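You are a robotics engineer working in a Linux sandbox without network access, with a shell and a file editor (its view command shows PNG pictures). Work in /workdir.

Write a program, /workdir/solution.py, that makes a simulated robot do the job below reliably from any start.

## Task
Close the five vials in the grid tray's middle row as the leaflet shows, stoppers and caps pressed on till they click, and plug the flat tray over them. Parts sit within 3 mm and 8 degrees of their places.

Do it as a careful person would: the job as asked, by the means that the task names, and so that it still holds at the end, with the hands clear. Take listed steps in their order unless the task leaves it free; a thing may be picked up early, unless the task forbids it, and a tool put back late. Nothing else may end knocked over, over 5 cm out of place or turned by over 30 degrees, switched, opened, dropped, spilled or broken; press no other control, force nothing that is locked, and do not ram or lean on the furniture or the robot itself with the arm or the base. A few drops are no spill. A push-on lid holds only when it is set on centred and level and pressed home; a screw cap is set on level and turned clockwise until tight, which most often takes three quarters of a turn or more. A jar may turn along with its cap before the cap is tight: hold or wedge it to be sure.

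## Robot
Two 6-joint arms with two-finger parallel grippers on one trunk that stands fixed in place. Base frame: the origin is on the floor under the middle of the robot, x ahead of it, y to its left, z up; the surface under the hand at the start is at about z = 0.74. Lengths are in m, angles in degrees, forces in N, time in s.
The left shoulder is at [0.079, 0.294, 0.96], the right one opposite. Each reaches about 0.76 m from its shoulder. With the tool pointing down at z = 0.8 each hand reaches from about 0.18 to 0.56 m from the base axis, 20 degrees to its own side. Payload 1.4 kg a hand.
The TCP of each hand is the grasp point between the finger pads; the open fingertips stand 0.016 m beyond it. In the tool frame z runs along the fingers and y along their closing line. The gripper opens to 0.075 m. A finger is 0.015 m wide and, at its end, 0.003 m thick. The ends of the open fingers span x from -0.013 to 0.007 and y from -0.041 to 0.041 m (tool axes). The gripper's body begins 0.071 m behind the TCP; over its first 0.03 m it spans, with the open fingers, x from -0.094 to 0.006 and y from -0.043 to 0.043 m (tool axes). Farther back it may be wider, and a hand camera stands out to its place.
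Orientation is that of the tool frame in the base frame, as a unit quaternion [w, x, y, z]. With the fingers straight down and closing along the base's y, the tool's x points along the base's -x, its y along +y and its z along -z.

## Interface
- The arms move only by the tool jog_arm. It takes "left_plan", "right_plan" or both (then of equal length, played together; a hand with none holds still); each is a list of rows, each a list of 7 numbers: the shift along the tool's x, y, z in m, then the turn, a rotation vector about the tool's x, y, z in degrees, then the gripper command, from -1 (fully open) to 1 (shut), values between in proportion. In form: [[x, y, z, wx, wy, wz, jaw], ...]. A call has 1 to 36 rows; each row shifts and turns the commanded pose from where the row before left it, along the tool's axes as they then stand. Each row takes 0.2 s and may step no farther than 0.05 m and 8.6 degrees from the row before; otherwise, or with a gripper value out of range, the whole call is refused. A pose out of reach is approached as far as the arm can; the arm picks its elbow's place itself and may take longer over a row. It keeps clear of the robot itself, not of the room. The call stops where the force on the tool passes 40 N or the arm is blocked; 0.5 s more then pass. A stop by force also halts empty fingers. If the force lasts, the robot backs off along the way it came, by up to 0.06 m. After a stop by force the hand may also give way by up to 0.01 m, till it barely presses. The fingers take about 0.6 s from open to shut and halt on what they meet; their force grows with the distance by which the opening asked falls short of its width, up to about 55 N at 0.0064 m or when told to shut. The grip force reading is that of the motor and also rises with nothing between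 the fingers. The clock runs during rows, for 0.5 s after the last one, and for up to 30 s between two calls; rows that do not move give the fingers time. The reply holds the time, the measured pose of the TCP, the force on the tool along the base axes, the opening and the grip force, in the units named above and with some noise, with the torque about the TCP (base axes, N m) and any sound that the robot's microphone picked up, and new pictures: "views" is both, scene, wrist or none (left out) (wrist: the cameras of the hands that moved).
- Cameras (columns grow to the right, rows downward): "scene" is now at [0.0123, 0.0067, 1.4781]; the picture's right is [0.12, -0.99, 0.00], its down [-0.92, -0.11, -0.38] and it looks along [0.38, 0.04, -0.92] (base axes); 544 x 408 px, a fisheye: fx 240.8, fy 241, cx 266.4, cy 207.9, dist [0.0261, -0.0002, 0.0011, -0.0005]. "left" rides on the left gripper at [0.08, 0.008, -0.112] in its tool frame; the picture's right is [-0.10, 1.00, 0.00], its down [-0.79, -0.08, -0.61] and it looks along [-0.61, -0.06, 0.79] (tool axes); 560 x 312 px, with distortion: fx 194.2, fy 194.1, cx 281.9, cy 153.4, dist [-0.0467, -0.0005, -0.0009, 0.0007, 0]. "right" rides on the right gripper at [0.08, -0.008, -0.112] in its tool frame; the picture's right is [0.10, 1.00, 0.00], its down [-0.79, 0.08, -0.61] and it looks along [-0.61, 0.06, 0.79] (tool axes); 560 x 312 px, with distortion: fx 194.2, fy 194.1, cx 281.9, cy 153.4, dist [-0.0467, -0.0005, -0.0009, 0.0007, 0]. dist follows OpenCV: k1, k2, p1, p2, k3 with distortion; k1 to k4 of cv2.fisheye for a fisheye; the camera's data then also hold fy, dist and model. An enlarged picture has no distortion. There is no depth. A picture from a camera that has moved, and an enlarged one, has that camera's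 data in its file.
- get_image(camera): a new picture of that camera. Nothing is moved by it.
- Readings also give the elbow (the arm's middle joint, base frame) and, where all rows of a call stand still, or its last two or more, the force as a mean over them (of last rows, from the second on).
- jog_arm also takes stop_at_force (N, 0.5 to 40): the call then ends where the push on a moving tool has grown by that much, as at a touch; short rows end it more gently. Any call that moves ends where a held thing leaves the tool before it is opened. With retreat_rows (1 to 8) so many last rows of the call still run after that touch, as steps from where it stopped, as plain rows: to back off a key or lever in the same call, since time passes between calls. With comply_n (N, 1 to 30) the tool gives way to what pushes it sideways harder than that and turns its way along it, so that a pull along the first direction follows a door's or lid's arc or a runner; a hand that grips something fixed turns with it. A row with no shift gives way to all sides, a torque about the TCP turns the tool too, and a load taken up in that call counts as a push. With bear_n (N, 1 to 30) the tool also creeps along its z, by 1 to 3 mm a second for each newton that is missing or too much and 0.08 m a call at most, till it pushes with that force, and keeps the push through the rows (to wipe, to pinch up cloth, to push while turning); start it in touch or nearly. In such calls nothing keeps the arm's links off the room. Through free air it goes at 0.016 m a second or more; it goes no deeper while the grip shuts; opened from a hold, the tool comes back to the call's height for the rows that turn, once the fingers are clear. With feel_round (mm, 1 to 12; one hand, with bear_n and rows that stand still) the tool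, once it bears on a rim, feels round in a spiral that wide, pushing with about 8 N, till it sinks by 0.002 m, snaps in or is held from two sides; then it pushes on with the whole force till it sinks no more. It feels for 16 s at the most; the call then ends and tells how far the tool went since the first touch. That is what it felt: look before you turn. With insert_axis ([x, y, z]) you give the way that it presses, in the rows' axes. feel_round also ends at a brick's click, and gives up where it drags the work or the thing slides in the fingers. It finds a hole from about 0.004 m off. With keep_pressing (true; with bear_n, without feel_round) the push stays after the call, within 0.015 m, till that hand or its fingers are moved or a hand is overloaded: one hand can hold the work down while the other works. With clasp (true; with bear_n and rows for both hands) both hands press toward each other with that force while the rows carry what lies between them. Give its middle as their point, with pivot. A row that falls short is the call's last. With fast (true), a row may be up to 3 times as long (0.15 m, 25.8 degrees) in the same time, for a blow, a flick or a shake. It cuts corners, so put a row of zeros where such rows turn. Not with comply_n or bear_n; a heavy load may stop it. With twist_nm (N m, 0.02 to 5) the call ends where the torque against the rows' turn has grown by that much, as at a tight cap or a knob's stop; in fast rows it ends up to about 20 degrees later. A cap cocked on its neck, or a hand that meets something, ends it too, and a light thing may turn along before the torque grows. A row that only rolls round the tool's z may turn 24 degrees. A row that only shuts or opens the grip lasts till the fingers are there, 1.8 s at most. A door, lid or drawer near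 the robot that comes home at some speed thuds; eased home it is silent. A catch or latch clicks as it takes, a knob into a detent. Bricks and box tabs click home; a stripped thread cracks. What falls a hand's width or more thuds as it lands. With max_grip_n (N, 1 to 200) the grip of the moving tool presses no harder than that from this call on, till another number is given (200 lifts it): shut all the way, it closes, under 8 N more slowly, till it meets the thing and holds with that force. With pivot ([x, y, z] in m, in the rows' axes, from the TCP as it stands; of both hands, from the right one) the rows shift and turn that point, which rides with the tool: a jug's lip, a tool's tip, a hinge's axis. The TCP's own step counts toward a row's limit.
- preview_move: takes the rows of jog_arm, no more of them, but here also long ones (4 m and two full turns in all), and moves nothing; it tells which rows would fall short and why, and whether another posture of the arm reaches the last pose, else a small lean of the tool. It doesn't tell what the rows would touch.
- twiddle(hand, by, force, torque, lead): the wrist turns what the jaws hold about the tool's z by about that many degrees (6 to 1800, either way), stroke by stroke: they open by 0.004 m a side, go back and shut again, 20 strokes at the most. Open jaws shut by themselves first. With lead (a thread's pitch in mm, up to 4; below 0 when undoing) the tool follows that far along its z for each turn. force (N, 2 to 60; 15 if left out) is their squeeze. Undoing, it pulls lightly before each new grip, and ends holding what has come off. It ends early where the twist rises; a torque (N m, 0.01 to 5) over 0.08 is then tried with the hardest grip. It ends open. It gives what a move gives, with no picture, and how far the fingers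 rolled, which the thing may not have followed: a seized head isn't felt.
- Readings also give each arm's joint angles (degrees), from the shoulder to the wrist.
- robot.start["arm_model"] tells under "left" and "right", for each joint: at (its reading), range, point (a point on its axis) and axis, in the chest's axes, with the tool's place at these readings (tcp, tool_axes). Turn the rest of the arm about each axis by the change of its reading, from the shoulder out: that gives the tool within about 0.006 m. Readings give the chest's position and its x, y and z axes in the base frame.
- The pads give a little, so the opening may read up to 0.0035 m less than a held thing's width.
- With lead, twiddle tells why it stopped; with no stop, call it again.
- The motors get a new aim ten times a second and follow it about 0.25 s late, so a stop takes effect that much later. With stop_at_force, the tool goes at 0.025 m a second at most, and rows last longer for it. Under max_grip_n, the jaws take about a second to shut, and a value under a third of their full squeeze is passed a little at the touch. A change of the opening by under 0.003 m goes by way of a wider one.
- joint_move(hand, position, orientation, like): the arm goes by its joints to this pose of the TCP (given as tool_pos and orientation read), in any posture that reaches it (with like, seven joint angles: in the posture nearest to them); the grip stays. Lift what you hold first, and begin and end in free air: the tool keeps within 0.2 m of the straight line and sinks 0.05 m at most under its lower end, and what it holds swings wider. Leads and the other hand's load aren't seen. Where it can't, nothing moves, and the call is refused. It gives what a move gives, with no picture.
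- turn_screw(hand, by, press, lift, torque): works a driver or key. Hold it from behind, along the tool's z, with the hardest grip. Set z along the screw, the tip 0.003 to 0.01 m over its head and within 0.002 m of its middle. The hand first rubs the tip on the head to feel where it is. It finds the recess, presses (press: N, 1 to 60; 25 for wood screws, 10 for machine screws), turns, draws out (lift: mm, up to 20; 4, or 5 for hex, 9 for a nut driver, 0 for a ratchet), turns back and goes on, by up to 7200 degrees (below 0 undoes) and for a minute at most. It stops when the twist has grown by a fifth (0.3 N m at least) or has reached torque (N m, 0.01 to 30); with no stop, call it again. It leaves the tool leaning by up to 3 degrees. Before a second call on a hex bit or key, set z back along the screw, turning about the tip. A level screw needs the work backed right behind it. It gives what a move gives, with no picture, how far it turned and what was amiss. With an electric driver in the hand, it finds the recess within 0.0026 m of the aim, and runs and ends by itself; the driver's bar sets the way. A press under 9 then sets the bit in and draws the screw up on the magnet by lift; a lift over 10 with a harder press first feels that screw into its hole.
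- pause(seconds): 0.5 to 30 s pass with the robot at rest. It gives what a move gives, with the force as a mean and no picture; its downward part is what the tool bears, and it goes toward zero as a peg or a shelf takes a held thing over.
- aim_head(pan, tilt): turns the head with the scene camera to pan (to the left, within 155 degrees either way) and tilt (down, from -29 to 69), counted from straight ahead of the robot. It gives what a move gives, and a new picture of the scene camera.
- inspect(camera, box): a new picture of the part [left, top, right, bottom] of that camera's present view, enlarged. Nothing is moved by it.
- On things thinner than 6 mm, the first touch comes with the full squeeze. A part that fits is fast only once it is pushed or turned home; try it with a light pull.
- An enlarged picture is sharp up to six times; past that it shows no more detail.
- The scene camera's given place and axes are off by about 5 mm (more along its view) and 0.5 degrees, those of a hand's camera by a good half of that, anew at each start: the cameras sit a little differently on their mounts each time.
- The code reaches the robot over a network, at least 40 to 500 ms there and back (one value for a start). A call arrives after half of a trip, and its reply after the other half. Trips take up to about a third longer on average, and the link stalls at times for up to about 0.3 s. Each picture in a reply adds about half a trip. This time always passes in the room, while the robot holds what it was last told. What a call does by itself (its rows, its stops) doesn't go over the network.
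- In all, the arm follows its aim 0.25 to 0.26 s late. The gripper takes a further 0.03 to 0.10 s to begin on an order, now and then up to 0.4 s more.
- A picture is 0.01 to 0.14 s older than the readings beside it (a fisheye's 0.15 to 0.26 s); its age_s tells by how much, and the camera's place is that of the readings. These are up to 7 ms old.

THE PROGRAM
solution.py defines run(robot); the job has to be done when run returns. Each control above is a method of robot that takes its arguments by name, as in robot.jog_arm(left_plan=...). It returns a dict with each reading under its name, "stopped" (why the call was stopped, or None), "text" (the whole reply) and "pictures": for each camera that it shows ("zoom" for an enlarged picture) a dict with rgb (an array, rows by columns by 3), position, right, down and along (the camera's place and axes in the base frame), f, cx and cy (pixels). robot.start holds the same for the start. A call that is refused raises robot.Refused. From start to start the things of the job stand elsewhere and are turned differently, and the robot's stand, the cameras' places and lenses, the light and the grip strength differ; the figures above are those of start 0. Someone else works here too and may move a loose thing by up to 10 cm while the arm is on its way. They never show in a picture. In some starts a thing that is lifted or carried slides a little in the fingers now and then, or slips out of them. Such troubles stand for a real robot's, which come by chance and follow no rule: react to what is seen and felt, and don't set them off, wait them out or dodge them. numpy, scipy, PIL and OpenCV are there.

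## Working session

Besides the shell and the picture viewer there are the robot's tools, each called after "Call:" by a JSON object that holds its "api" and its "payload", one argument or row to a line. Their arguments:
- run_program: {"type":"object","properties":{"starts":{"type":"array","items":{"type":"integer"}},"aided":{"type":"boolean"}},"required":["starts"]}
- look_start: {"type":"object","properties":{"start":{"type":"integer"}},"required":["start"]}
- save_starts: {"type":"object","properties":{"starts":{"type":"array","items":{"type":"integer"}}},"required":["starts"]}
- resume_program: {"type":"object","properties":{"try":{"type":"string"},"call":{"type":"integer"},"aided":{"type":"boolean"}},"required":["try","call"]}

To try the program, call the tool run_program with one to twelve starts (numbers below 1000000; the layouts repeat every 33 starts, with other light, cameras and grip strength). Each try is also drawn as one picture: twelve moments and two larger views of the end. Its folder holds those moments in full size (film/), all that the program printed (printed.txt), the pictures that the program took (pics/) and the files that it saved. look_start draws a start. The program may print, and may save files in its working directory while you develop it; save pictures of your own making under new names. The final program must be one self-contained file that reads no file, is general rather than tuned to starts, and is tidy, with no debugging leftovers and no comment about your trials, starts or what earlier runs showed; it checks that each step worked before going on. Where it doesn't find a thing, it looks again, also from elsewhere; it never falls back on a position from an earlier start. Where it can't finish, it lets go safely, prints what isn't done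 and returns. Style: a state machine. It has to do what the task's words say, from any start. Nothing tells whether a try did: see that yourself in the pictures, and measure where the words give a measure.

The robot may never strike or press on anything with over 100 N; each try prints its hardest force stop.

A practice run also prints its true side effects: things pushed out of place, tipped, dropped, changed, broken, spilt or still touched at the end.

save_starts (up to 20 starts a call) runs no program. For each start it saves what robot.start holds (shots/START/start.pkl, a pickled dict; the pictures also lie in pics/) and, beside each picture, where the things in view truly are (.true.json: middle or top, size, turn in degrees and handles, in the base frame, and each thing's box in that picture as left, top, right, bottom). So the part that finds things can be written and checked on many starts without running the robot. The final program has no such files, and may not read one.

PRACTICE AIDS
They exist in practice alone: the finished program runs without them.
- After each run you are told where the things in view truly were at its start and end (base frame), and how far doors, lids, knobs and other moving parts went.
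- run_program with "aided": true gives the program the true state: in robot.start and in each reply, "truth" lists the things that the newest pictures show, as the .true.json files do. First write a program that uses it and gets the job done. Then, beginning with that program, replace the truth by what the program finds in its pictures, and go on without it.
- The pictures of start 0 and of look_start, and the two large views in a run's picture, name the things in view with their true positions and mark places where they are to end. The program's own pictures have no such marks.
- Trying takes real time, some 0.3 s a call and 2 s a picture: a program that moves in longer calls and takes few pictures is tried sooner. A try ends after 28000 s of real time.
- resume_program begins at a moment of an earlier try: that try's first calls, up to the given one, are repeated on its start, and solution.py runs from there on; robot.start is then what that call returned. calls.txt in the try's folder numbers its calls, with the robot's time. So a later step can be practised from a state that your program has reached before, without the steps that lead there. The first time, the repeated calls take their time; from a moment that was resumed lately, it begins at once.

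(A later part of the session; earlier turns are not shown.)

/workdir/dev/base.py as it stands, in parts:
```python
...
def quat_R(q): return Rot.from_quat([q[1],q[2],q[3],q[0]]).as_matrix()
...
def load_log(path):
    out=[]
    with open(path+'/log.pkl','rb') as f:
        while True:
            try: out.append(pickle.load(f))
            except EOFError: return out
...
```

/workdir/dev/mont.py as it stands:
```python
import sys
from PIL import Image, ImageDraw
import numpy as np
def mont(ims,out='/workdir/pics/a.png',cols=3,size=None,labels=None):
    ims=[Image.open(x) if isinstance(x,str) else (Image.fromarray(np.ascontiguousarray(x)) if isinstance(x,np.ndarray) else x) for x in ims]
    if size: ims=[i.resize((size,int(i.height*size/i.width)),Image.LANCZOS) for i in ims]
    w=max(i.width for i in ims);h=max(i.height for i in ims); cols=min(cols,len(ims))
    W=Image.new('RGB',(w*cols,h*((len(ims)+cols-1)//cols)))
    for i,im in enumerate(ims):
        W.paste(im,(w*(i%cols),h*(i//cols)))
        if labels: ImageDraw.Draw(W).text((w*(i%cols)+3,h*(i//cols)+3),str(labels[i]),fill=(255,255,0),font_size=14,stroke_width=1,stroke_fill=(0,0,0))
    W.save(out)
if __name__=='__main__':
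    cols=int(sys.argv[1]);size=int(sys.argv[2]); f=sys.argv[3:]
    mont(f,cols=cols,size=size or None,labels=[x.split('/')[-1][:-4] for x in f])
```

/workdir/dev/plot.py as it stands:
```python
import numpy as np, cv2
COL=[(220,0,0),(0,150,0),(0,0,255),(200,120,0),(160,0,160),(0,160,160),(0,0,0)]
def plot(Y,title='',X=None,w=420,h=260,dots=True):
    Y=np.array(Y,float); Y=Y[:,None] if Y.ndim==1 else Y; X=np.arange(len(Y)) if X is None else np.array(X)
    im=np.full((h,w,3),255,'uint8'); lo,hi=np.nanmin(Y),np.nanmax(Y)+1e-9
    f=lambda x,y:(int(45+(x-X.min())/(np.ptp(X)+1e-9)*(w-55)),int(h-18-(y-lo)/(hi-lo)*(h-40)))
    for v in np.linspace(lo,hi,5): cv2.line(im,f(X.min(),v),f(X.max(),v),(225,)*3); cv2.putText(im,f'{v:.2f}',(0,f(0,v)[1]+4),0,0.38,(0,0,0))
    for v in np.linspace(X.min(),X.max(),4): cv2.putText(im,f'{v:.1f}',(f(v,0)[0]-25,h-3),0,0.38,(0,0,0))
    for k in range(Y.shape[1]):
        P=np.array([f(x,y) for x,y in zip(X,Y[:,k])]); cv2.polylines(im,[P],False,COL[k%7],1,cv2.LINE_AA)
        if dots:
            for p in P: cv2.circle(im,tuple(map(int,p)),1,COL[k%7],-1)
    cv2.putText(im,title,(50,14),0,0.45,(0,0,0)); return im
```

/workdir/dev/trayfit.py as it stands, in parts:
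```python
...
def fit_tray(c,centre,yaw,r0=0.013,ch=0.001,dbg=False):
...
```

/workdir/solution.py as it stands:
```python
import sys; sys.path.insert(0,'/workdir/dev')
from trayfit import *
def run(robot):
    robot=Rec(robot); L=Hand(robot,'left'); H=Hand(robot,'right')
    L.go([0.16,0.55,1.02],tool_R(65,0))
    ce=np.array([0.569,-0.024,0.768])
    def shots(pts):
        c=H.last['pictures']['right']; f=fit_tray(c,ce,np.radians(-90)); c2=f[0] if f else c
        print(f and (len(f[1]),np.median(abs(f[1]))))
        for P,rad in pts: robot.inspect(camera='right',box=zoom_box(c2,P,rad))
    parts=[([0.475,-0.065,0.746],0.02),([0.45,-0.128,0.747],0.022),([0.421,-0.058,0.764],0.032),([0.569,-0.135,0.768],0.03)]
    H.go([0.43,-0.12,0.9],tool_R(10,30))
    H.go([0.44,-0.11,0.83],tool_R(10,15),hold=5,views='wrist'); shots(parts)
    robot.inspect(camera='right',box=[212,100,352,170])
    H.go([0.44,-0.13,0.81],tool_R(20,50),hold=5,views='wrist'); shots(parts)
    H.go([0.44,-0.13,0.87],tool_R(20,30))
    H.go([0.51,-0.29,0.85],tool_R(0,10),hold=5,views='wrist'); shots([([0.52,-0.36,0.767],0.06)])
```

View /workdir/pics/a.png

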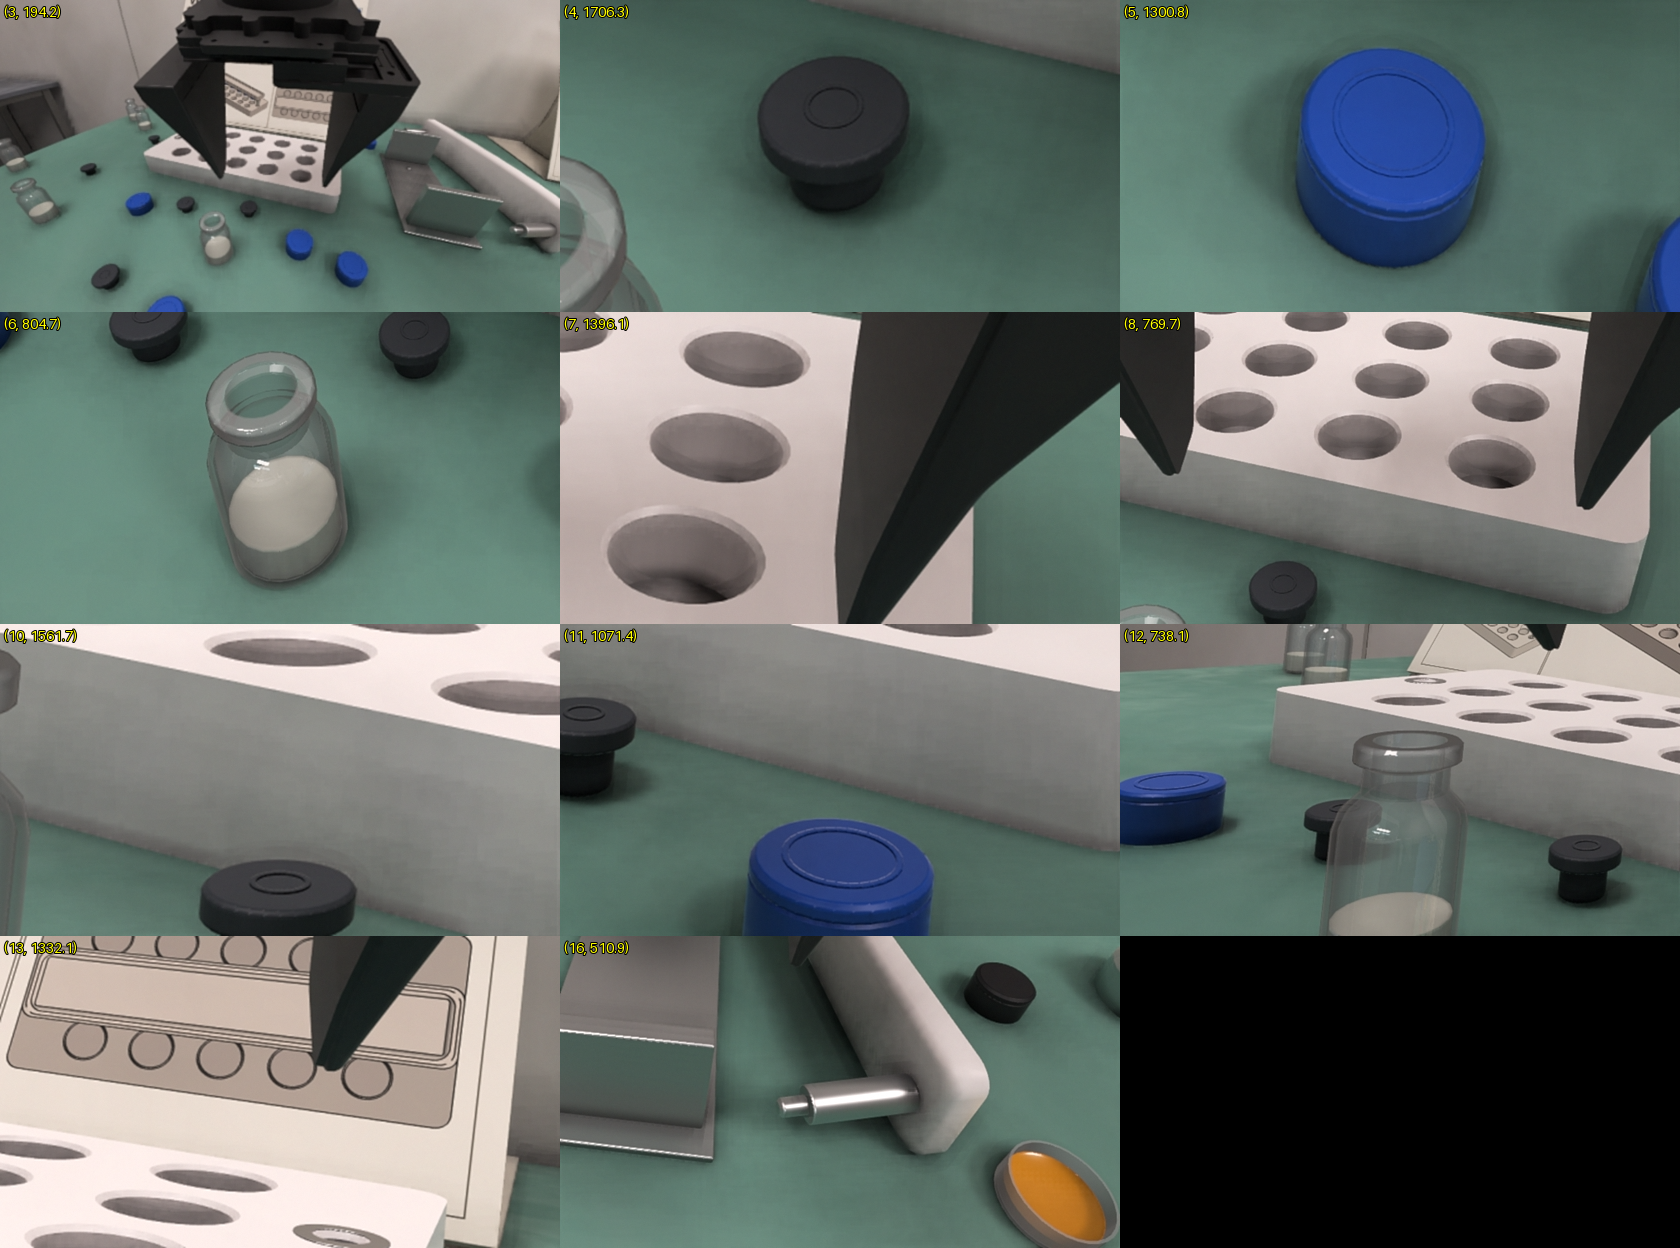

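```bash
mkdir -p /workdir/src; cd /workdir; cat > src/10_geometry.py <<'EOF'
"""Closes five vials in the grid tray's middle row and plugs the cover tray over them."""
import itertools
from collections import namedtuple

import cv2
import numpy as np
from scipy.ndimage import map_coordinates
from scipy.spatial.transform import Rotation

MM = 1e-3
DEG = np.pi / 180
X, Y, Z = np.eye(3)
TABLE = 0.74


# ---------------------------------------------------------------- geometry

def norm(v):
    return np.linalg.norm(v, axis=-1)


def unit(v):
    return v / (norm(v)[..., None] + 1e-12)


def wrap(angle, period=2 * np.pi):
    return (angle + period / 2) % period - period / 2


def bearing(v):
    return np.arctan2(v[1], v[0])


def turn(rotvec):
    return cv2.Rodrigues(np.array(rotvec, float))[0]


def turn_of(matrix):
    return Rotation.from_matrix(matrix).as_rotvec()


def circle(count):
    angle = (np.arange(count) + 0.5) * 2 * np.pi / count
    return np.c_[np.cos(angle), np.sin(angle), np.zeros(count)]


def leaning(heading, pitch):
    """Tool axes with a level closing line and the fingers `pitch` off straight down, toward `heading`."""
    return turn(Z * heading) @ turn(-Y * pitch) @ np.diag([-1.0, 1.0, -1.0])


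class Pose:
    """A rigid placement; calling it carries points from its own frame to the outer one."""

    def __init__(self, p=(0, 0, 0), R=None):
        self.p = np.array(p, float)
        self.R = np.eye(3) if R is None else R

    def __call__(self, points):
        return np.asarray(points) @ self.R.T + self.p

    def __matmul__(self, other):
        return Pose(self(other.p), self.R @ other.R)

    def __add__(self, shift):
        return Pose(self.p + shift, self.R)

    @property
    def inverse(self):
        return Pose(-self.p @ self.R, self.R.T)

    @property
    def tilt(self):
        return np.arccos(np.clip(self.R[2, 2], -1, 1))

    def stepped(self, step):
        return Pose(self.p + step[:3], turn(step[3:]) @ self.R)

    def step_to(self, other):
        return np.r_[other.p - self.p, turn_of(other.R @ self.R.T)]


def robust_fit(residual, x, spread, scale, rounds=3):
    """Gauss-Newton with Cauchy weights and a zero-mean prior of the given spread."""
    for _ in range(rounds):
        r = residual(x)
        jacobian = np.stack([(residual(x + 1e-6 * e) - r) / 1e-6 for e in np.eye(len(x))], 1)
        weighted = jacobian.T / (scale ** 2 + r ** 2)
        x = x - np.linalg.solve(weighted @ jacobian + np.diag(spread ** -2.0), weighted @ r + x / spread ** 2)
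    return x


# ---------------------------------------------------------------- pictures

class View:
    """A picture with its lens and the pose (right, down, along) of its camera."""

    def __init__(self, picture, pose=None):
        self.rgb = np.asarray(picture["rgb"], np.float32)
        self.size = np.array(self.rgb.shape[1::-1])
        self.focal = np.array([picture["f"], picture.get("fy", picture["f"])])
        self.centre = np.array([picture["cx"], picture["cy"]])
        self.model = picture.get("model")
        self.dist = np.array(picture.get("dist", ()), float)
        u, _, v = np.linalg.svd(np.array([picture[axis] for axis in ("right", "down", "along")]).T)
        self.pose = pose or Pose(picture["position"], u @ v)

    def pixels(self, flat):
        """Pixels of points on the camera's plane at unit depth."""
        k, r2 = self.dist, (flat ** 2).sum(-1, keepdims=True)
        if self.model == "fisheye":
            r = np.sqrt(r2) + 1e-12
            a = np.arctan(r)
            flat = flat * a / r * (1 + k[0] * a ** 2 + k[1] * a ** 4 + k[2] * a ** 6 + k[3] * a ** 8)
        elif len(k):
            r2 = np.minimum(r2, 5.0)
            skew = k[[3, 2]]
            flat = flat * (1 + k[0] * r2 + k[1] * r2 ** 2 + k[4] * r2 ** 3 + 2 * (flat @ skew)[..., None]) + skew * r2
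        return self.centre + self.focal * flat

    def flat(self, pixels):
        flat = (np.asarray(pixels, float) - self.centre) / self.focal
        if not len(self.dist):
            return flat
        undistort = cv2.fisheye.undistortPoints if self.model == "fisheye" else cv2.undistortPoints
        return undistort(flat.reshape(-1, 1, 2), np.eye(3), self.dist).reshape(flat.shape)

    def project(self, points):
        local = (np.asarray(points) - self.pose.p) @ self.pose.R
        return self.pixels(local[..., :2] / np.maximum(local[..., 2:], 1e-3))

    def on_level(self, pixels, height):
        flat = self.flat(pixels)
        rays = np.concatenate([flat, np.ones_like(flat[..., :1])], -1) @ self.pose.R.T
        return self.pose.p + rays * (height - self.pose.p[2]) / rays[..., 2:]

    def shows(self, pixels, border=2):
        return ((pixels >= border) & (pixels <= self.size - 1 - border)).all(-1)

    def sample(self, points):
        """Colours at a grid of points in the room; zero outside the picture."""
        return cv2.remap(self.rgb, self.project(points).astype(np.float32), None, cv2.INTER_LINEAR)

    def scale_at(self, point):
        """Pixels per metre at a point."""
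        return self.focal[0] / max((point - self.pose.p) @ self.pose.R[:, 2], 0.02)

    def box_around(self, point, radius):
        """The box whose enlargement shows `radius` round the point."""
        local = self.pose.inverse(point)
        middle, half = local[:2] / local[2], radius / local[2]
        wanted = np.r_[middle - half, middle + half]
        box = np.r_[self.pixels(middle) - 5, self.pixels(middle) + 5]
        gain = 0.7 * self.focal[0] / (1 + (middle @ middle + half if self.model == "fisheye" else 0))
        for _ in range(12):
            corners = self.flat(box[[[0, 1], [2, 1], [0, 3], [2, 3]]])
            box += gain * (wanted - np.r_[corners.min(0), corners.max(0)])
            box = np.clip(box, [0, 0, 16, 16], np.r_[self.size - 16, self.size])
        return [int(round(v)) for v in box]


def blueness(rgb):
    return (rgb[..., 2] - rgb[..., 1]) / 100


def darkness(rgb):
    return -np.sqrt(np.maximum(rgb[..., 1], 0) / 30)


def whiteness(rgb):
    return rgb.min(-1) / 150


def greyness(rgb):
    return 4 * (rgb[..., 0] - rgb[..., 1]) / (rgb[..., 1] + 30)


def find_edges(image, pixels, normals, reach):
    """Along each normal: the offset of the steepest fall (of colour pictures, change) and its size."""
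    pace = 0.25 if reach <= 4 else 0.5
    gap = int(round(2 / pace))
    offsets = np.arange(-reach - 1, reach + 1.01, pace)
    at = pixels[:, None] + normals[:, None] * offsets[:, None]
    layers = np.moveaxis(np.atleast_3d(image), 2, 0)
    profiles = np.stack([map_coordinates(layer, [at[..., 1], at[..., 0]], order=1, mode="nearest")
                         for layer in layers], -1)
    fall = profiles[:, :-gap] - profiles[:, gap:]
    fall = fall[..., 0] if len(layers) == 1 else norm(fall)
    offsets = offsets[gap // 2:-gap // 2]
    peak = (fall * (1 - 0.4 * (offsets / reach) ** 2)).argmax(1)
    size = fall[np.arange(len(peak)), peak]
    weight = np.clip(fall - 0.5 * size[:, None], 0, None) * (abs(offsets - offsets[peak, None]) < 2.5) + 1e-9
    return weight @ offsets / weight.sum(1), size


Match = namedtuple("Match", "pose share count")


def match_edges(view, image, outline, guess, spread, reaches, contrast, hidden=None, axes=None, start=None):
    """Moves a model from `guess` till its edges lie on those of the picture.

    `outline(eye)` gives edge points and their outward normals in the model's frame, `spread` how far
    the pose may be off along and about `axes`, `reaches` the search widths of the rounds in metres.
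    """
    frame = np.kron(np.eye(2), np.eye(3) if axes is None else axes)
    x = np.zeros(6) if start is None else frame.T @ guess.step_to(start)
    scale = view.scale_at(guess.p)
    share, count = 0.0, 0
    for reach in reaches:
        reach = max(2.0, np.ceil(reach * scale))
        pose = guess.stepped(frame @ x)
        eye = pose.inverse(view.pose.p)
        points, outward = outline(eye)
        keep = view.shows(view.project(pose(points)), 3)
        if hidden is not None:
            keep &= ~hidden(pose(points))
        if keep.sum() < 12:
            return Match(pose, 0.0, 0)
        points, outward = points[keep], outward[keep]
        pixels = view.project(pose(points))
        along = view.project(pose(points + 1e-5 * unit(np.cross(points - eye, outward)))) - pixels
        normals = unit(np.c_[along[:, 1], -along[:, 0]])
        offset, size = find_edges(image, pixels, normals, reach)
        found, edges = size > contrast, pixels + normals * offset[:, None]

        def residual(trial):
            moved = view.project(guess.stepped(frame @ trial)(points[found]))
            return ((moved - edges[found]) * normals[found]).sum(1)

        x = robust_fit(residual, x, np.asarray(spread) / 3, reach / 4)
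        count = int((abs(residual(x)) < max(0.8, 0.2 * MM * scale)).sum())
        share = count / len(points)
    return Match(guess.stepped(frame @ x), share, count)


class Turned:
    """A solid of revolution about z, from (radius, height) pairs in mm."""

    def __init__(self, *profile):
        self.radii, self.heights = np.array(profile, float).T * MM
        self.radius, self.height = self.radii.max(), self.heights[-1]

    def holds(self, points):
        return norm(points[..., :2]) < np.interp(points[..., 2], self.heights, self.radii, 0, 0)

    def outline(self, eye):
        """Points and normals of the silhouette as seen from `eye`."""
        ring = circle(48)
        points = [ring * r + Z * h for r, h in zip(self.radii, self.heights)]
        tangents = [np.cross(Z, ring)] * len(points)
        for r0, h0, r1, h1 in zip(self.radii, self.heights, self.radii[1:], self.heights[1:]):
            cosine = (r0 + (r1 - r0) / (h1 - h0) * (eye[2] - h0)) / (norm(eye[:2]) + 1e-9)
            steps = np.linspace(0, 1, int((h1 - h0) / MM) + 2)[1:-1, None]
            for side in (-1, 1) if abs(cosine) < 1 else ():
                out = turn(Z * (bearing(eye) + side * np.arccos(cosine))) @ X
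                line = out * (r1 - r0) + Z * (h1 - h0)
                points.append(out * r0 + Z * h0 + steps * line)
                tangents.append(np.tile(line, (len(steps), 1)))
        points = np.concatenate(points)
        rays = unit(points - eye)
        normals = unit(np.cross(rays, np.concatenate(tangents)))
        normals *= np.sign((normals[:, :2] * points[:, :2]).sum(1))[:, None]
        grazing = (points + 0.06 * MM * normals)[:, None] + rays[:, None] * np.arange(-30, 30, 0.3)[:, None] * MM
        free = ~self.holds(grazing).any(1)
        return points[free], normals[free]
EOF
cat > dev/t5.py <<'EOF'
import sys; sys.path.insert(0,'dev')
from trayfit import fit_tray,load_log,quat_R; from mont import mont
exec(open('src/10_geometry.py').read())
np.set_printoptions(suppress=True,precision=2,linewidth=200)
L=load_log('runs/009_start1'); r=L[3][2]; c=r['pictures']['right']
V0=View(c); Vt=View(fit_tray(c,np.array([0.569,-0.024,0.768]),-np.pi/2)[0])
mount=Pose(r['right_tool_pos'],quat_R(r['right_orientation'])).inverse@V0.pose; print(mount.p*1e3,mount.R.round(4).tolist())
v=View(L[8][2]['pictures']['zoom'],mount)
def rr(x,y): return mount.R@np.r_[v.flat(np.array([559-(x-1120),311-(y-312)])),1]
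for n,a,b,w in (('B',(1193,438),(1574,466),75),('A',(1179,472),(1578,506),75),("A'",(1167,473),(1591,508),80)):
    d1,d2=rr(*a),rr(*b); t=np.linalg.lstsq(np.c_[d1,-d2],Y*w*MM,rcond=None)[0]; print(n,(mount.p+d1*t[0])*1e3,(mount.p+d2*t[1])*1e3)
def draw(v,pts,col=(255,0,0),im=None,k=2):
    if im is None: im=cv2.resize(v.rgb.astype('uint8'),None,fx=k,fy=k,interpolation=cv2.INTER_CUBIC)
    for p in (v.project(pts)+.5)*k-.5: cv2.circle(im,(int(round(p[0])),int(round(p[1]))),1,col,-1)
    return im
ST=Turned((5.5,0),(6.25,1),(6.25,9),(9.5,9.1),(9.5,12.4),(8.9,13))
CAP=Turned((13,0),(13,10.5),(12.7,10.6),(12.7,13.2),(11.9,14))
VI=Turned((11,0),(12.5,1.5),(12.5,33),(11.7,36),(8,40),(8,44),(10,44.3),(10,47.3),(9.3,48))
ims=[]
for i,sh,f,p in ((4,ST,darkness,[0.475,-0.065,.74]),(5,CAP,blueness,[0.45,-0.128,.74]),(6,VI,greyness,[0.421,-0.058,.74]),(12,ST,darkness,[0.475,-0.065,.74]),(11,CAP,blueness,[0.45,-0.128,.74]),(12,VI,greyness,[0.421,-0.058,.74])):
    v=View(L[i][2]['pictures']['zoom']); v.pose=Vt.pose@V0.pose.inverse@v.pose
    if i>9: p=v.on_level({(12,ST):(559-463,311-275),(11,CAP):(559-280,311-330),(12,VI):(559-268,311-360)}[i,sh],.74)
    m=match_edges(v,f(v.rgb),sh.outline,Pose(p),[.01,.01,.01,.02,.02,1e-4],[4*MM,2*MM,MM,.5*MM,.3*MM],0.04)
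    print(i,m.pose.p*1e3,m.pose.tilt/DEG,m.share,m.count)
    im=draw(v,m.pose(sh.outline(m.pose.inverse(v.pose.p))[0]))
    if sh is VI:
        for rad,h in ((7.2,48),(11.2,15)): draw(v,m.pose(circle(30)*rad*MM+Z*h*MM),(0,0,255),im)
    cx=int(np.clip(v.project(m.pose(Z*sh.height/2))[0]*2,250,870)); ims.append(im[::-1,cx+249:cx-250:-1])
mont(ims,cols=3)
EOF
python3 dev/t5.py
```

```text
[  80.07   -7.79 -111.32] [[0.0987, -0.7869, -0.6092], [0.9951, 0.08, 0.058], [0.0031, -0.6119, 0.7909]]
B [-2.07 41.1  15.11] [ -2.78 -33.89  14.64]
A [ 6.99 41.02 13.33] [  6.83 -33.98  13.24]
A' [ 7.01 43.51 14.06] [  6.65 -36.48  13.85]
4 [476.12 -63.81 739.67] 0.20148213008040655 0.8888888888888888 80
5 [ 452.12 -126.28  737.31] 0.08374073649637002 0.9324324324324325 69
6 [421.6  -57.15 739.54] 0.21066735818261592 0.8859060402684564 132
12 [482.6  -59.67 727.72] 0.3563839820184319 1.0 94
11 [ 457.37 -123.03  727.62] 0.14495141334046224 1.0 51
12 [426.13 -55.   738.16] 0.4354282046258475 0.40559440559440557 58
```

View /workdir/pics/a.png

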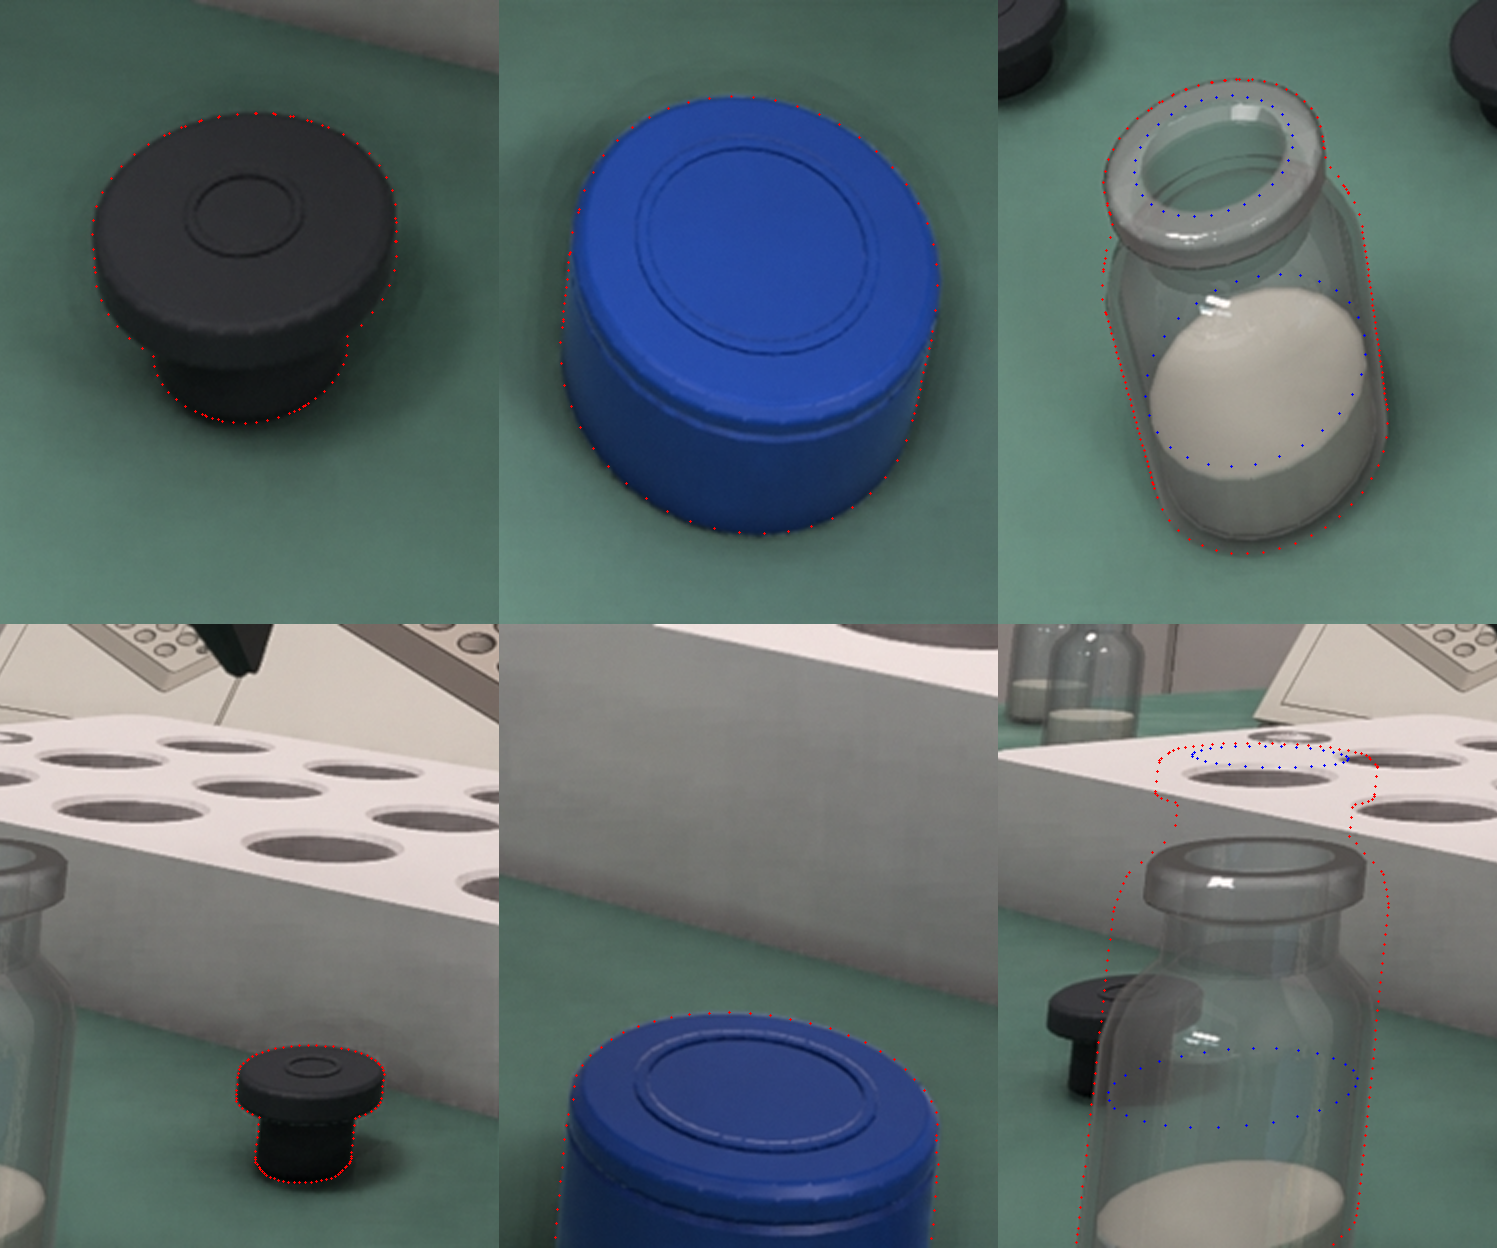

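```bash
cd /workdir
cat > src/20_models.py <<'EOF'


# ---------------------------------------------------------------- shapes

STOPPER = Turned((5.5, 0), (6.25, 1), (6.25, 9), (9.5, 9.1), (9.5, 12.4), (8.9, 13))
CAP = Turned((12.8, 0), (12.8, 10.5), (12.5, 10.6), (12.5, 13.1), (11.7, 13.9))
VIAL = Turned((11, 0), (12.4, 1.5), (12.4, 32), (11.5, 35.5), (8, 40), (8, 44), (10, 44.3), (10, 47.3), (9.3, 48))
VIAL_LIP = Turned((9.5, 44), (10, 44.5), (10, 47.3), (9.3, 48))
POWDER = Turned((10.4, 1.5), (11.2, 2.5), (11.2, 13.2))

TRAY_HALF = np.array([137, 64]) * MM
TRAY_TOP = TABLE + 28 * MM
HOLE_PITCH = 44 * MM
HOLE_RADIUS = 13 * MM
HOLES = np.array([[i * HOLE_PITCH, j * 38 * MM, 0] for j in (0, -1, 1) for i in range(-2, 3)])
SOCKETS = np.array([[-122, 0, 0], [122, 0, 0]]) * MM


def vial_outline(eye):
    parts = [shape.outline(eye) for shape in (VIAL, VIAL_LIP, POWDER)]
    return tuple(np.concatenate(each) for each in zip(*parts))


def straight_edge(a, b, count):
    return np.linspace(a, b, count + 2)[1:-1]


def tray_outline(eye):
    """Edges of the grid tray's top face; the normals point from white to dark."""
    out = np.tile(circle(16), (len(HOLES), 1))
    bore = np.repeat(HOLES, 16, 0) + out * HOLE_RADIUS
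    chamfer_seen = ((eye - bore) * (Z - out)).sum(1) > 0
    points, normals = [bore + np.where(chamfer_seen[:, None], -Z, out) * MM], [-out]
    for axis, side in itertools.product((0, 1), (-1, 1)):
        normal, along = np.eye(3)[axis] * side, np.eye(3)[1 - axis] * (TRAY_HALF[1 - axis] - 8 * MM)
        middle = normal * (TRAY_HALF[axis] - 0.3 * MM) - Z * 0.3 * MM
        points.append(straight_edge(middle - along, middle + along, 12 + 14 * axis))
        normals.append(np.tile(normal, (len(points[-1]), 1)))
    points, normals = np.concatenate(points), np.concatenate(normals)
    return points, across_sight(points, np.cross(Z, normals), normals, eye)


def across_sight(points, tangents, outward, eye):
    """Normals of edges that are square to the line of sight, on the side of `outward`."""
    normals = unit(np.cross(points - eye, tangents))
    return normals * np.sign((normals * outward).sum(-1))[:, None]


FINGER_TIP = 16 * MM
FINGER_FLAT = 6.5 * MM


def finger_flare(back):
    """The tool x of a finger's flared edge, `back` behind its tip."""
    return np.interp(back, np.array([0, 36, 62, 90]) * MM, np.array([-2.5, -31, -80, -94]) * MM)


def finger_thickness(back):
    return np.interp(back, np.array([0, 33, 66, 90]) * MM, np.array([2.5, 9.5, 30, 30]) * MM)


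def in_fingers(points, opening, margin):
    back = FINGER_TIP - points[..., 2]
    out = abs(points[..., 1]) - opening / 2
    return ((back > -margin) & (out > -margin) & (out < finger_thickness(back) + margin)
            & (points[..., 0] < FINGER_FLAT + margin) & (points[..., 0] > finger_flare(back) - margin))


FINGER_EDGE = np.array([[-18.0, 0, -4], [-2.5, 0, 16], [6.5, 0, 16], [6.5, 2.5, 16], [6.5, 6.8, -4]]) * MM


def fingertips_outline(eye, opening):
    points, normals = [], []
    for side in (-1, 1):
        corners = (FINGER_EDGE + Y * opening / 2) * [1, side, 1]
        for a, b, count, outward in zip(corners, corners[1:], (14, 6, 6, 16), (-Y * side, -Y * side, Z, Y * side)):
            points.append(straight_edge(a, b, count))
            normals.append(across_sight(points[-1], b - a, outward, eye))
    return np.concatenate(points), np.concatenate(normals)


def level_grid(middle, half, pace, height):
    """Points of a level grid; rows run along x, columns along y."""
    xs, ys = (np.arange(m - h, m + h, pace) for m, h in zip(middle, np.broadcast_to(half, 2)))
    return np.stack(np.broadcast_arrays(xs[:, None], ys, height), -1)


def hole_spots(view, near, radius):
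    """Round dark spots of a hole's size on the level of the tray's top."""
    pace = 1.5 * MM
    grid = level_grid(near[:2], radius, pace, TRAY_TOP)
    white = whiteness(view.sample(grid))
    dark = white < 0.82 * cv2.morphologyEx(white, cv2.MORPH_CLOSE, np.ones((27, 27)))
    dark = cv2.morphologyEx(dark.astype(np.uint8), cv2.MORPH_OPEN, np.ones((3, 3)))
    _, _, stats, middles = cv2.connectedComponentsWithStats(dark)
    area = stats[:, 4] * pace ** 2 / (np.pi * HOLE_RADIUS ** 2)
    fill = stats[:, 4] / stats[:, 2:4].max(1).clip(1) ** 2
    spots = middles[(area > 0.55) & (area < 1.6) & (fill > 0.55)]
    return grid[0, 0] + np.c_[spots[:, ::-1] * pace, np.zeros(len(spots))]


def tray_guesses(spots, count=5):
    """The placements of the hole grid that explain most spots, each with its pairs (spot, hole)."""
    seen, model = spots[:, 0] + 1j * spots[:, 1], HOLES[:, 0] + 1j * HOLES[:, 1]
    guesses = []
    for a, b in itertools.permutations(seen, 2):
        factor = (b - a) / HOLE_PITCH
        if factor.imag < 0 or not 0.82 < abs(factor) < 1.2:
            continue
        for middle in a - factor * model:
            gaps = abs(seen[:, None] - middle - factor * model)
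            near = np.flatnonzero(gaps.min(1) < 10 * MM)
            score = (1 - gaps.min(1)[near] / (20 * MM)).sum()
            guesses.append((score, middle, np.angle(factor), near, gaps.argmin(1)[near]))
    kept = []
    for _, middle, angle, near, holes in sorted(guesses, key=lambda guess: -guess[0]):
        pose = Pose([middle.real, middle.imag, TRAY_TOP], turn(Z * angle))
        if len(near) < 4 or len(kept) == count:
            break
        if all(norm(pose(SOCKETS) - other(SOCKETS)).max() > 25 * MM for other, _, _ in kept):
            kept.append((pose, spots[near], HOLES[holes]))
    return kept


def find_tray(view, near, radius, spread, hidden=None):
    """The best match of the grid tray within `radius` of a point, or None."""
    matches = []
    for guess, spots, holes in tray_guesses(hole_spots(view, near, radius + 0.15)):
        pixels = view.project(spots)
        step = robust_fit(lambda x: (view.project(guess.stepped(x)(holes)) - pixels).ravel(),
                          np.zeros(6), np.asarray(spread), 1.5, 6)
        matches.append(match_edges(view, whiteness(view.rgb), tray_outline, guess, spread,
                                   (3 * MM, 1.5 * MM, 0), 0.08, hidden, start=guess.stepped(step)))
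    best = max(matches, key=lambda match: match.count, default=None)
    return best if best and best.share > 0.45 and best.count > 70 else None
EOF
cat > src/30_arm.py <<'EOF'


# ---------------------------------------------------------------- arms

class Trouble(Exception):
    """A step did not work out as expected."""


class Chain:
    """Kinematics of one arm, from the robot's own model of it."""
    JOINTS = [0, 1, 3, 4, 5, 6]

    def __init__(self, model, chest):
        self.home = np.array(model["at"])[self.JOINTS] * DEG
        self.low, self.high = np.array(model["range"])[self.JOINTS].T * DEG
        self.points = np.array(model["point"])[self.JOINTS] + chest
        self.axes = unit(np.array(model["axis"])[self.JOINTS])
        u, _, v = np.linalg.svd(np.array(model["tool_axes"]).T)
        self.tool = Pose(np.array(model["tcp"]) + chest, u @ v)

    def forward(self, q):
        """The tool's pose and Jacobian."""
        link, axes, points = Pose(), [], []
        for axis, point, angle in zip(self.axes, self.points, q - self.home):
            axes.append(link.R @ axis)
            points.append(link(point))
            R = turn(axis * angle)
            link = link @ Pose(point - R @ point, R)
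        tool = link @ self.tool
        return tool, np.r_[np.cross(axes, tool.p - np.array(points)).T, np.array(axes).T]

    def solve(self, goal):
        """Joint angles, elbow up, that reach the pose, or None."""
        swing = wrap(bearing(goal.p - 0.2 * goal.R[:, 2] - self.points[0]) - bearing(self.points[3] - self.points[0]))
        q = np.r_[self.home[0] + swing * self.axes[0, 2], np.array([40, 80, 40, 90, 0]) * DEG]
        weight = np.array([1, 1, 1, 0.2, 0.2, 0.2])
        before = np.inf
        for _ in range(30):
            tool, jacobian = self.forward(q)
            miss, jacobian = tool.step_to(goal) * weight, jacobian * weight[:, None]
            if norm(miss) < 0.05 * MM:
                return q
            if norm(miss) > 0.98 * before:
                break
            before = norm(miss)
            step = jacobian.T @ np.linalg.solve(jacobian @ jacobian.T + 1e-4 * np.eye(6), miss)
            q = np.clip(q + step * min(1, 0.6 / abs(step).max()), self.low, self.high)
        return None


def rows_between(start, goal, jaw, pace, least=1):
    shift, spin = goal.p - start.p, turn_of(start.R.T @ goal.R)
    count = int(max(least, np.ceil(norm(shift) / pace), np.ceil(norm(spin) / min(8 * DEG, 5 * pace))))
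    return [[*map(float, shift @ start.R @ turn(spin * i / count) / count),
             *map(float, spin / count / DEG), float(jaw)] for i in range(count)]


class Arm:
    """One arm, moved in true poses: a model fitted to its camera's pictures corrects the readings."""
    OPEN = 75 * MM
    # joint zeros, sag of the pitch joints, shift and turn at the tool, shift and turn of the head camera's frame
    SPREAD = np.r_[np.array([1.2, 1.5, 1.5, 3, 2, 3, 0.6, 0.6, 0.6, 0.4, 0.5]) * DEG, [0.7 * MM] * 3,
                   [0.3 * DEG] * 3, 8 * MM, 8 * MM, 2 * MM, 0.4 * DEG]

    def __init__(self, robot, side):
        self.robot, self.side = robot, side
        self.chain = Chain(robot.start["arm_model"][side], np.array(robot.start["chest position"]))
        self.errors = np.zeros(len(self.SPREAD))
        self.sightings = []
        self.take(robot.start)
        self.aim = self.read
        self.asked_opening = self.opening
        self.lens = robot.start["pictures"][side]
        self.given_mount = self.mount = self.read.inverse @ View(self.lens).pose

    def take(self, reply):
        w, x, y, z = reply[self.side + "_orientation"]
        self.read = Pose(reply[self.side + "_tool_pos"], Rotation.from_quat([x, y, z, w]).as_matrix())
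        self.q = np.array(reply[self.side + "_joint angles"])[Chain.JOINTS] * DEG
        self.opening = reply[self.side + "_gripper_width"]
        self.force = np.array(reply.get(self.side + "_mean force", reply[self.side + "_ft_force"]))
        self.reply = reply

    def corrected(self, read, q, errors):
        upper, fore, hand = np.sin(np.cumsum(q[1:4]) - [0, 0.24, 0])
        sag = errors[6:11] + np.array([0.4, 0.3, 0.6, 0.9, 0.5]) * DEG
        bent = q + errors[:6] + [0, sag[0] * upper + sag[1] * fore, sag[2] * fore, sag[3] * hand,
                                 sag[4] * np.cos(q[4]), 0]
        tool = self.chain.forward(bent)[0] @ self.chain.forward(q)[0].inverse @ read
        return Pose(errors[17:20], turn(Z * errors[20])) @ tool @ Pose().stepped(errors[11:17])

    @property
    def pose(self):
        return self.corrected(self.read, self.q, self.errors)

    def reading_for(self, goal):
        """The reading and joint angles at which the tool truly is at `goal`; the angles are None out of reach."""
        read, q = goal, self.chain.solve(goal)
        for _ in range(2):
            if q is not None:
                read = goal @ self.corrected(read, q, self.errors).inverse @ read
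                q = self.chain.solve(read)
        return read, q

    def learn(self, true_pose):
        """Refits the error model with the tool's present true pose; gives the sightings' misses in mm."""
        self.sightings.append((self.read, self.q, true_pose))
        weight = np.r_[[1 / MM] * 3, [4 / DEG] * 3]

        def misses(errors):
            return np.concatenate([self.corrected(read, q, errors).step_to(seen) * weight
                                   for read, q, seen in self.sightings])

        for scale in (5.0, 1.2):
            self.errors = robust_fit(misses, self.errors, self.SPREAD * scale, scale, 2)
        return norm(misses(self.errors).reshape(-1, 6)[:, :3])

    def jog(self, rows, **options):
        for first in range(0, len(rows), 36):
            self.take(self.robot.jog_arm(**{self.side + "_plan": rows[first:first + 36]}, **options))
            if self.reply["stopped"] or "out of reach" in self.reply["text"]:
                self.aim = self.read
                return False
        return True

    def drive(self, aims, pace=30 * MM, opening=None, rest=0, **options):
        """Takes the commanded pose through `aims`; tells whether it got there."""
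        if opening is not None:
            self.asked_opening = opening
        jaw = np.clip(1 - 2 * self.asked_opening / self.OPEN, -1, 1)
        rows = []
        for aim in aims:
            rows += rows_between(self.aim, aim, jaw, pace)
            self.aim = aim
        return self.jog(rows + [[0, 0, 0, 0, 0, 0, float(jaw)]] * rest, **options)

    def go(self, *goals, pace=30 * MM, opening=None, rest=0):
        """Moves through free air along straight lines."""
        if not self.drive([self.reading_for(goal)[0] for goal in goals], pace, opening, rest):
            raise Trouble(f"the {self.side} arm stopped short: {self.reply['stopped'] or 'out of reach'}")
        self.aim = self.aim.stepped(0.3 * self.aim.step_to(self.read))

    def nudge(self, step, pace=5 * MM, rest=1, **options):
        """Adds a shift, or a shift and a turn, to the commanded pose."""
        return self.drive([self.aim.stepped(np.r_[step, np.zeros(6 - len(step))])], pace, rest=rest, **options)

    def settle(self, goal, within, point=np.zeros(3), tries=10):
        """Corrects for the joints' friction till a point of the tool is where it would be at `goal`."""
        for _ in range(tries):
            miss, step = goal(point) - self.pose(point), self.pose.step_to(goal)
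            if norm(miss / within) < 1 and norm(step[3:]) < 1.2 * DEG:
                return True
            self.nudge(np.r_[0.7 * miss, 0.4 * step[3:]])
        return norm((goal(point) - self.pose(point)) / within) < 1

    def grip(self, opening, force=200):
        self.drive([], opening=opening, rest=3, max_grip_n=force)

    def as_view(self, picture):
        view = View(picture)
        read = view.pose @ self.given_mount.inverse
        view.tool = self.corrected(read, self.q, self.errors)
        view.pose = view.tool @ self.mount
        return view

    def look(self):
        return self.as_view(self.robot.get_image(camera=self.side)["pictures"][self.side])

    def look_at(self, point, radius):
        box = View(self.lens, self.pose @ self.mount).box_around(point, radius)
        return self.as_view(self.robot.inspect(camera=self.side, box=box)["pictures"]["zoom"])

    def behind_fingers(self, view, margin=1.0 * MM):
        """A test for points that the fingers hide from this hand's view, or that are seen against them."""
        def hidden(points):
            rays = unit(view.tool.inverse(points) - self.mount.p)
            sight = self.mount.p + rays[:, None] * np.arange(70, 165, 1.0)[:, None] * MM
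            return in_fingers(sight, self.opening, margin).any(1)
        return hidden

    def find_mount(self):
        """Finds where the camera sits from a picture of the open fingertips."""
        view = self.look_at(self.pose(Z * 8 * MM), 30 * MM)
        view.pose = self.given_mount
        match = max((match_edges(view, darkness(view.rgb), lambda eye: fingertips_outline(eye, self.OPEN), Pose(shift),
                                 [0.02] * 3 + [0.5 * DEG] * 3, (6 * MM, 3 * MM, MM, 0, 0), 0.12)
                     for shift in (0 * X, 4 * MM * X, -4 * MM * X)), key=lambda each: each.count)
        if match.share > 0.6:
            self.mount = match.pose.inverse @ self.given_mount
        return match.share > 0.6
EOF
cat > dev/build.sh <<'EOF'
#!/bin/bash
cd /workdir; cat src/*.py > solution.py
if [ -n "$1" ]; then cat dev/exp_head.py "$@" >> solution.py; fi
python3 -m py_compile solution.py
EOF
chmod +x dev/build.sh
cat > dev/exp_head.py <<'EOF'


import sys; sys.path.insert(0,'/workdir/dev')
from base import Rec
np.set_printoptions(suppress=True,precision=1,linewidth=200)
EOF
cat > dev/env.py <<'EOF'
import sys,glob; sys.path.insert(0,'/workdir/dev')
from base import load_log,quat_R
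from mont import mont
from plot import plot
for _f in sorted(glob.glob('/workdir/src/*.py')): exec(compile(open(_f).read(),_f,'exec'))
np.set_printoptions(suppress=True,precision=2,linewidth=200)
def draw(v,pts,col=(255,0,0),im=None,k=1):
    if im is None: im=cv2.resize(v.rgb.astype('uint8'),None,fx=k,fy=k,interpolation=cv2.INTER_CUBIC)
    for p in (v.project(pts)+.5)*k-.5:
        if abs(p).max()<1e4: cv2.circle(im,(int(round(p[0])),int(round(p[1]))),1,col,-1)
    return im
def extra(r):
    return [l for l in r['text'].split('\n') if not l.startswith(('t:','left_','right_','chest','head pan')) and 'allow a turn' not in l and 'times; it has' not in l]
EOF
cat > dev/t6.py <<'EOF'
from env import *
from scipy.optimize import least_squares
L=load_log('runs/009_start1'); r=L[3][2]
mount=Pose(r['right_tool_pos'],quat_R(r['right_orientation'])).inverse@View(r['pictures']['right']).pose
v=View(L[8][2]['pictures']['zoom'],mount)
m=match_edges(v,darkness(v.rgb),lambda e:fingertips_outline(e,.075),Pose(),[.02]*3+[.5*DEG]*3,(6*MM,3*MM,MM,0,0),0.12)
print(m.pose.p*1e3,turn_of(m.pose.R)/DEG,m.share)
ims=[draw(v,m.pose(fingertips_outline(mount.p,.075)[0]),k=2)]
import time
for s in (5,1):
    L=load_log(f'runs/007_start{s}'); t=[t for t in L[0][2]['truth'] if 'grid' in t['name']][0]; T=Pose(np.r_[t['centre'][:2],TRAY_TOP],turn(Z*(t['yaw']%180)*DEG))
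    class R: start=L[0][2]
    for h in ('left','right'):
        a=Arm(R,h); out=[]; t0=time.time()
        for n,k,r in L[1:]:
            if h in r.get('pictures',{}):
                a.take(r); v=a.as_view(r['pictures'][h]); m=find_tray(v,T.p,0.05,[.05]*3+[.1]*3,a.behind_fingers(v,3*MM))
                if m is None: out.append(-1); continue
                true=T@m.pose.inverse@v.tool; out.append(norm(true.p-v.tool.p)*1e3)
                if len(a.sightings)<8: a.learn(true)
        print(s,h,np.round(out,1),time.time()-t0)
mont(ims)
EOF
python3 dev/t6.py
```

```text
[ 0.14  4.04 -1.34] [ 0.15  0.19 -0.21] 0.573170731707317
5 left [86.1  9.2 -1.   2.8  2.6  2.7  2.4  3.8  2.1 -1.   1.4  1.7  2.4  2.4  2.3  1.5  3.1  4.4 39.   2.5  3.6 -1.   2.   0.9  2.1  1.7  1.9  1.1] 3.487764596939087
5 right [ 6.1  4.6  3.   2.4  3.7  1.3  2.2  1.3  2.8  1.1  2.6  2.4  2.1  1.9  5.3  3.5  3.3  0.9  5.   1.2  3.3  5.   3.2 -1.   1.2  1.3  1.7  1.9] 3.578540325164795
1 left [6.5 2.3 2.  3.3 0.7 3.5 2.  4.  0.3 2.4 2.  3.3 4.1 1.5 2.3 3.4 1.7 1.6 2.3 2.8 1.7 2.4 2.6 0.9 2.5 1.7 2.4 3.1] 3.6154978275299072
1 right [21.9  2.2  1.3  3.5  2.4  4.9  2.1  1.6  0.8  2.7 -1.   1.8 39.7 -1.   1.6  3.   1.6  0.9  1.4  2.1  2.2  0.4  3.3  0.8  0.7  2.   1.8  4.2] 3.3549180030822754
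```

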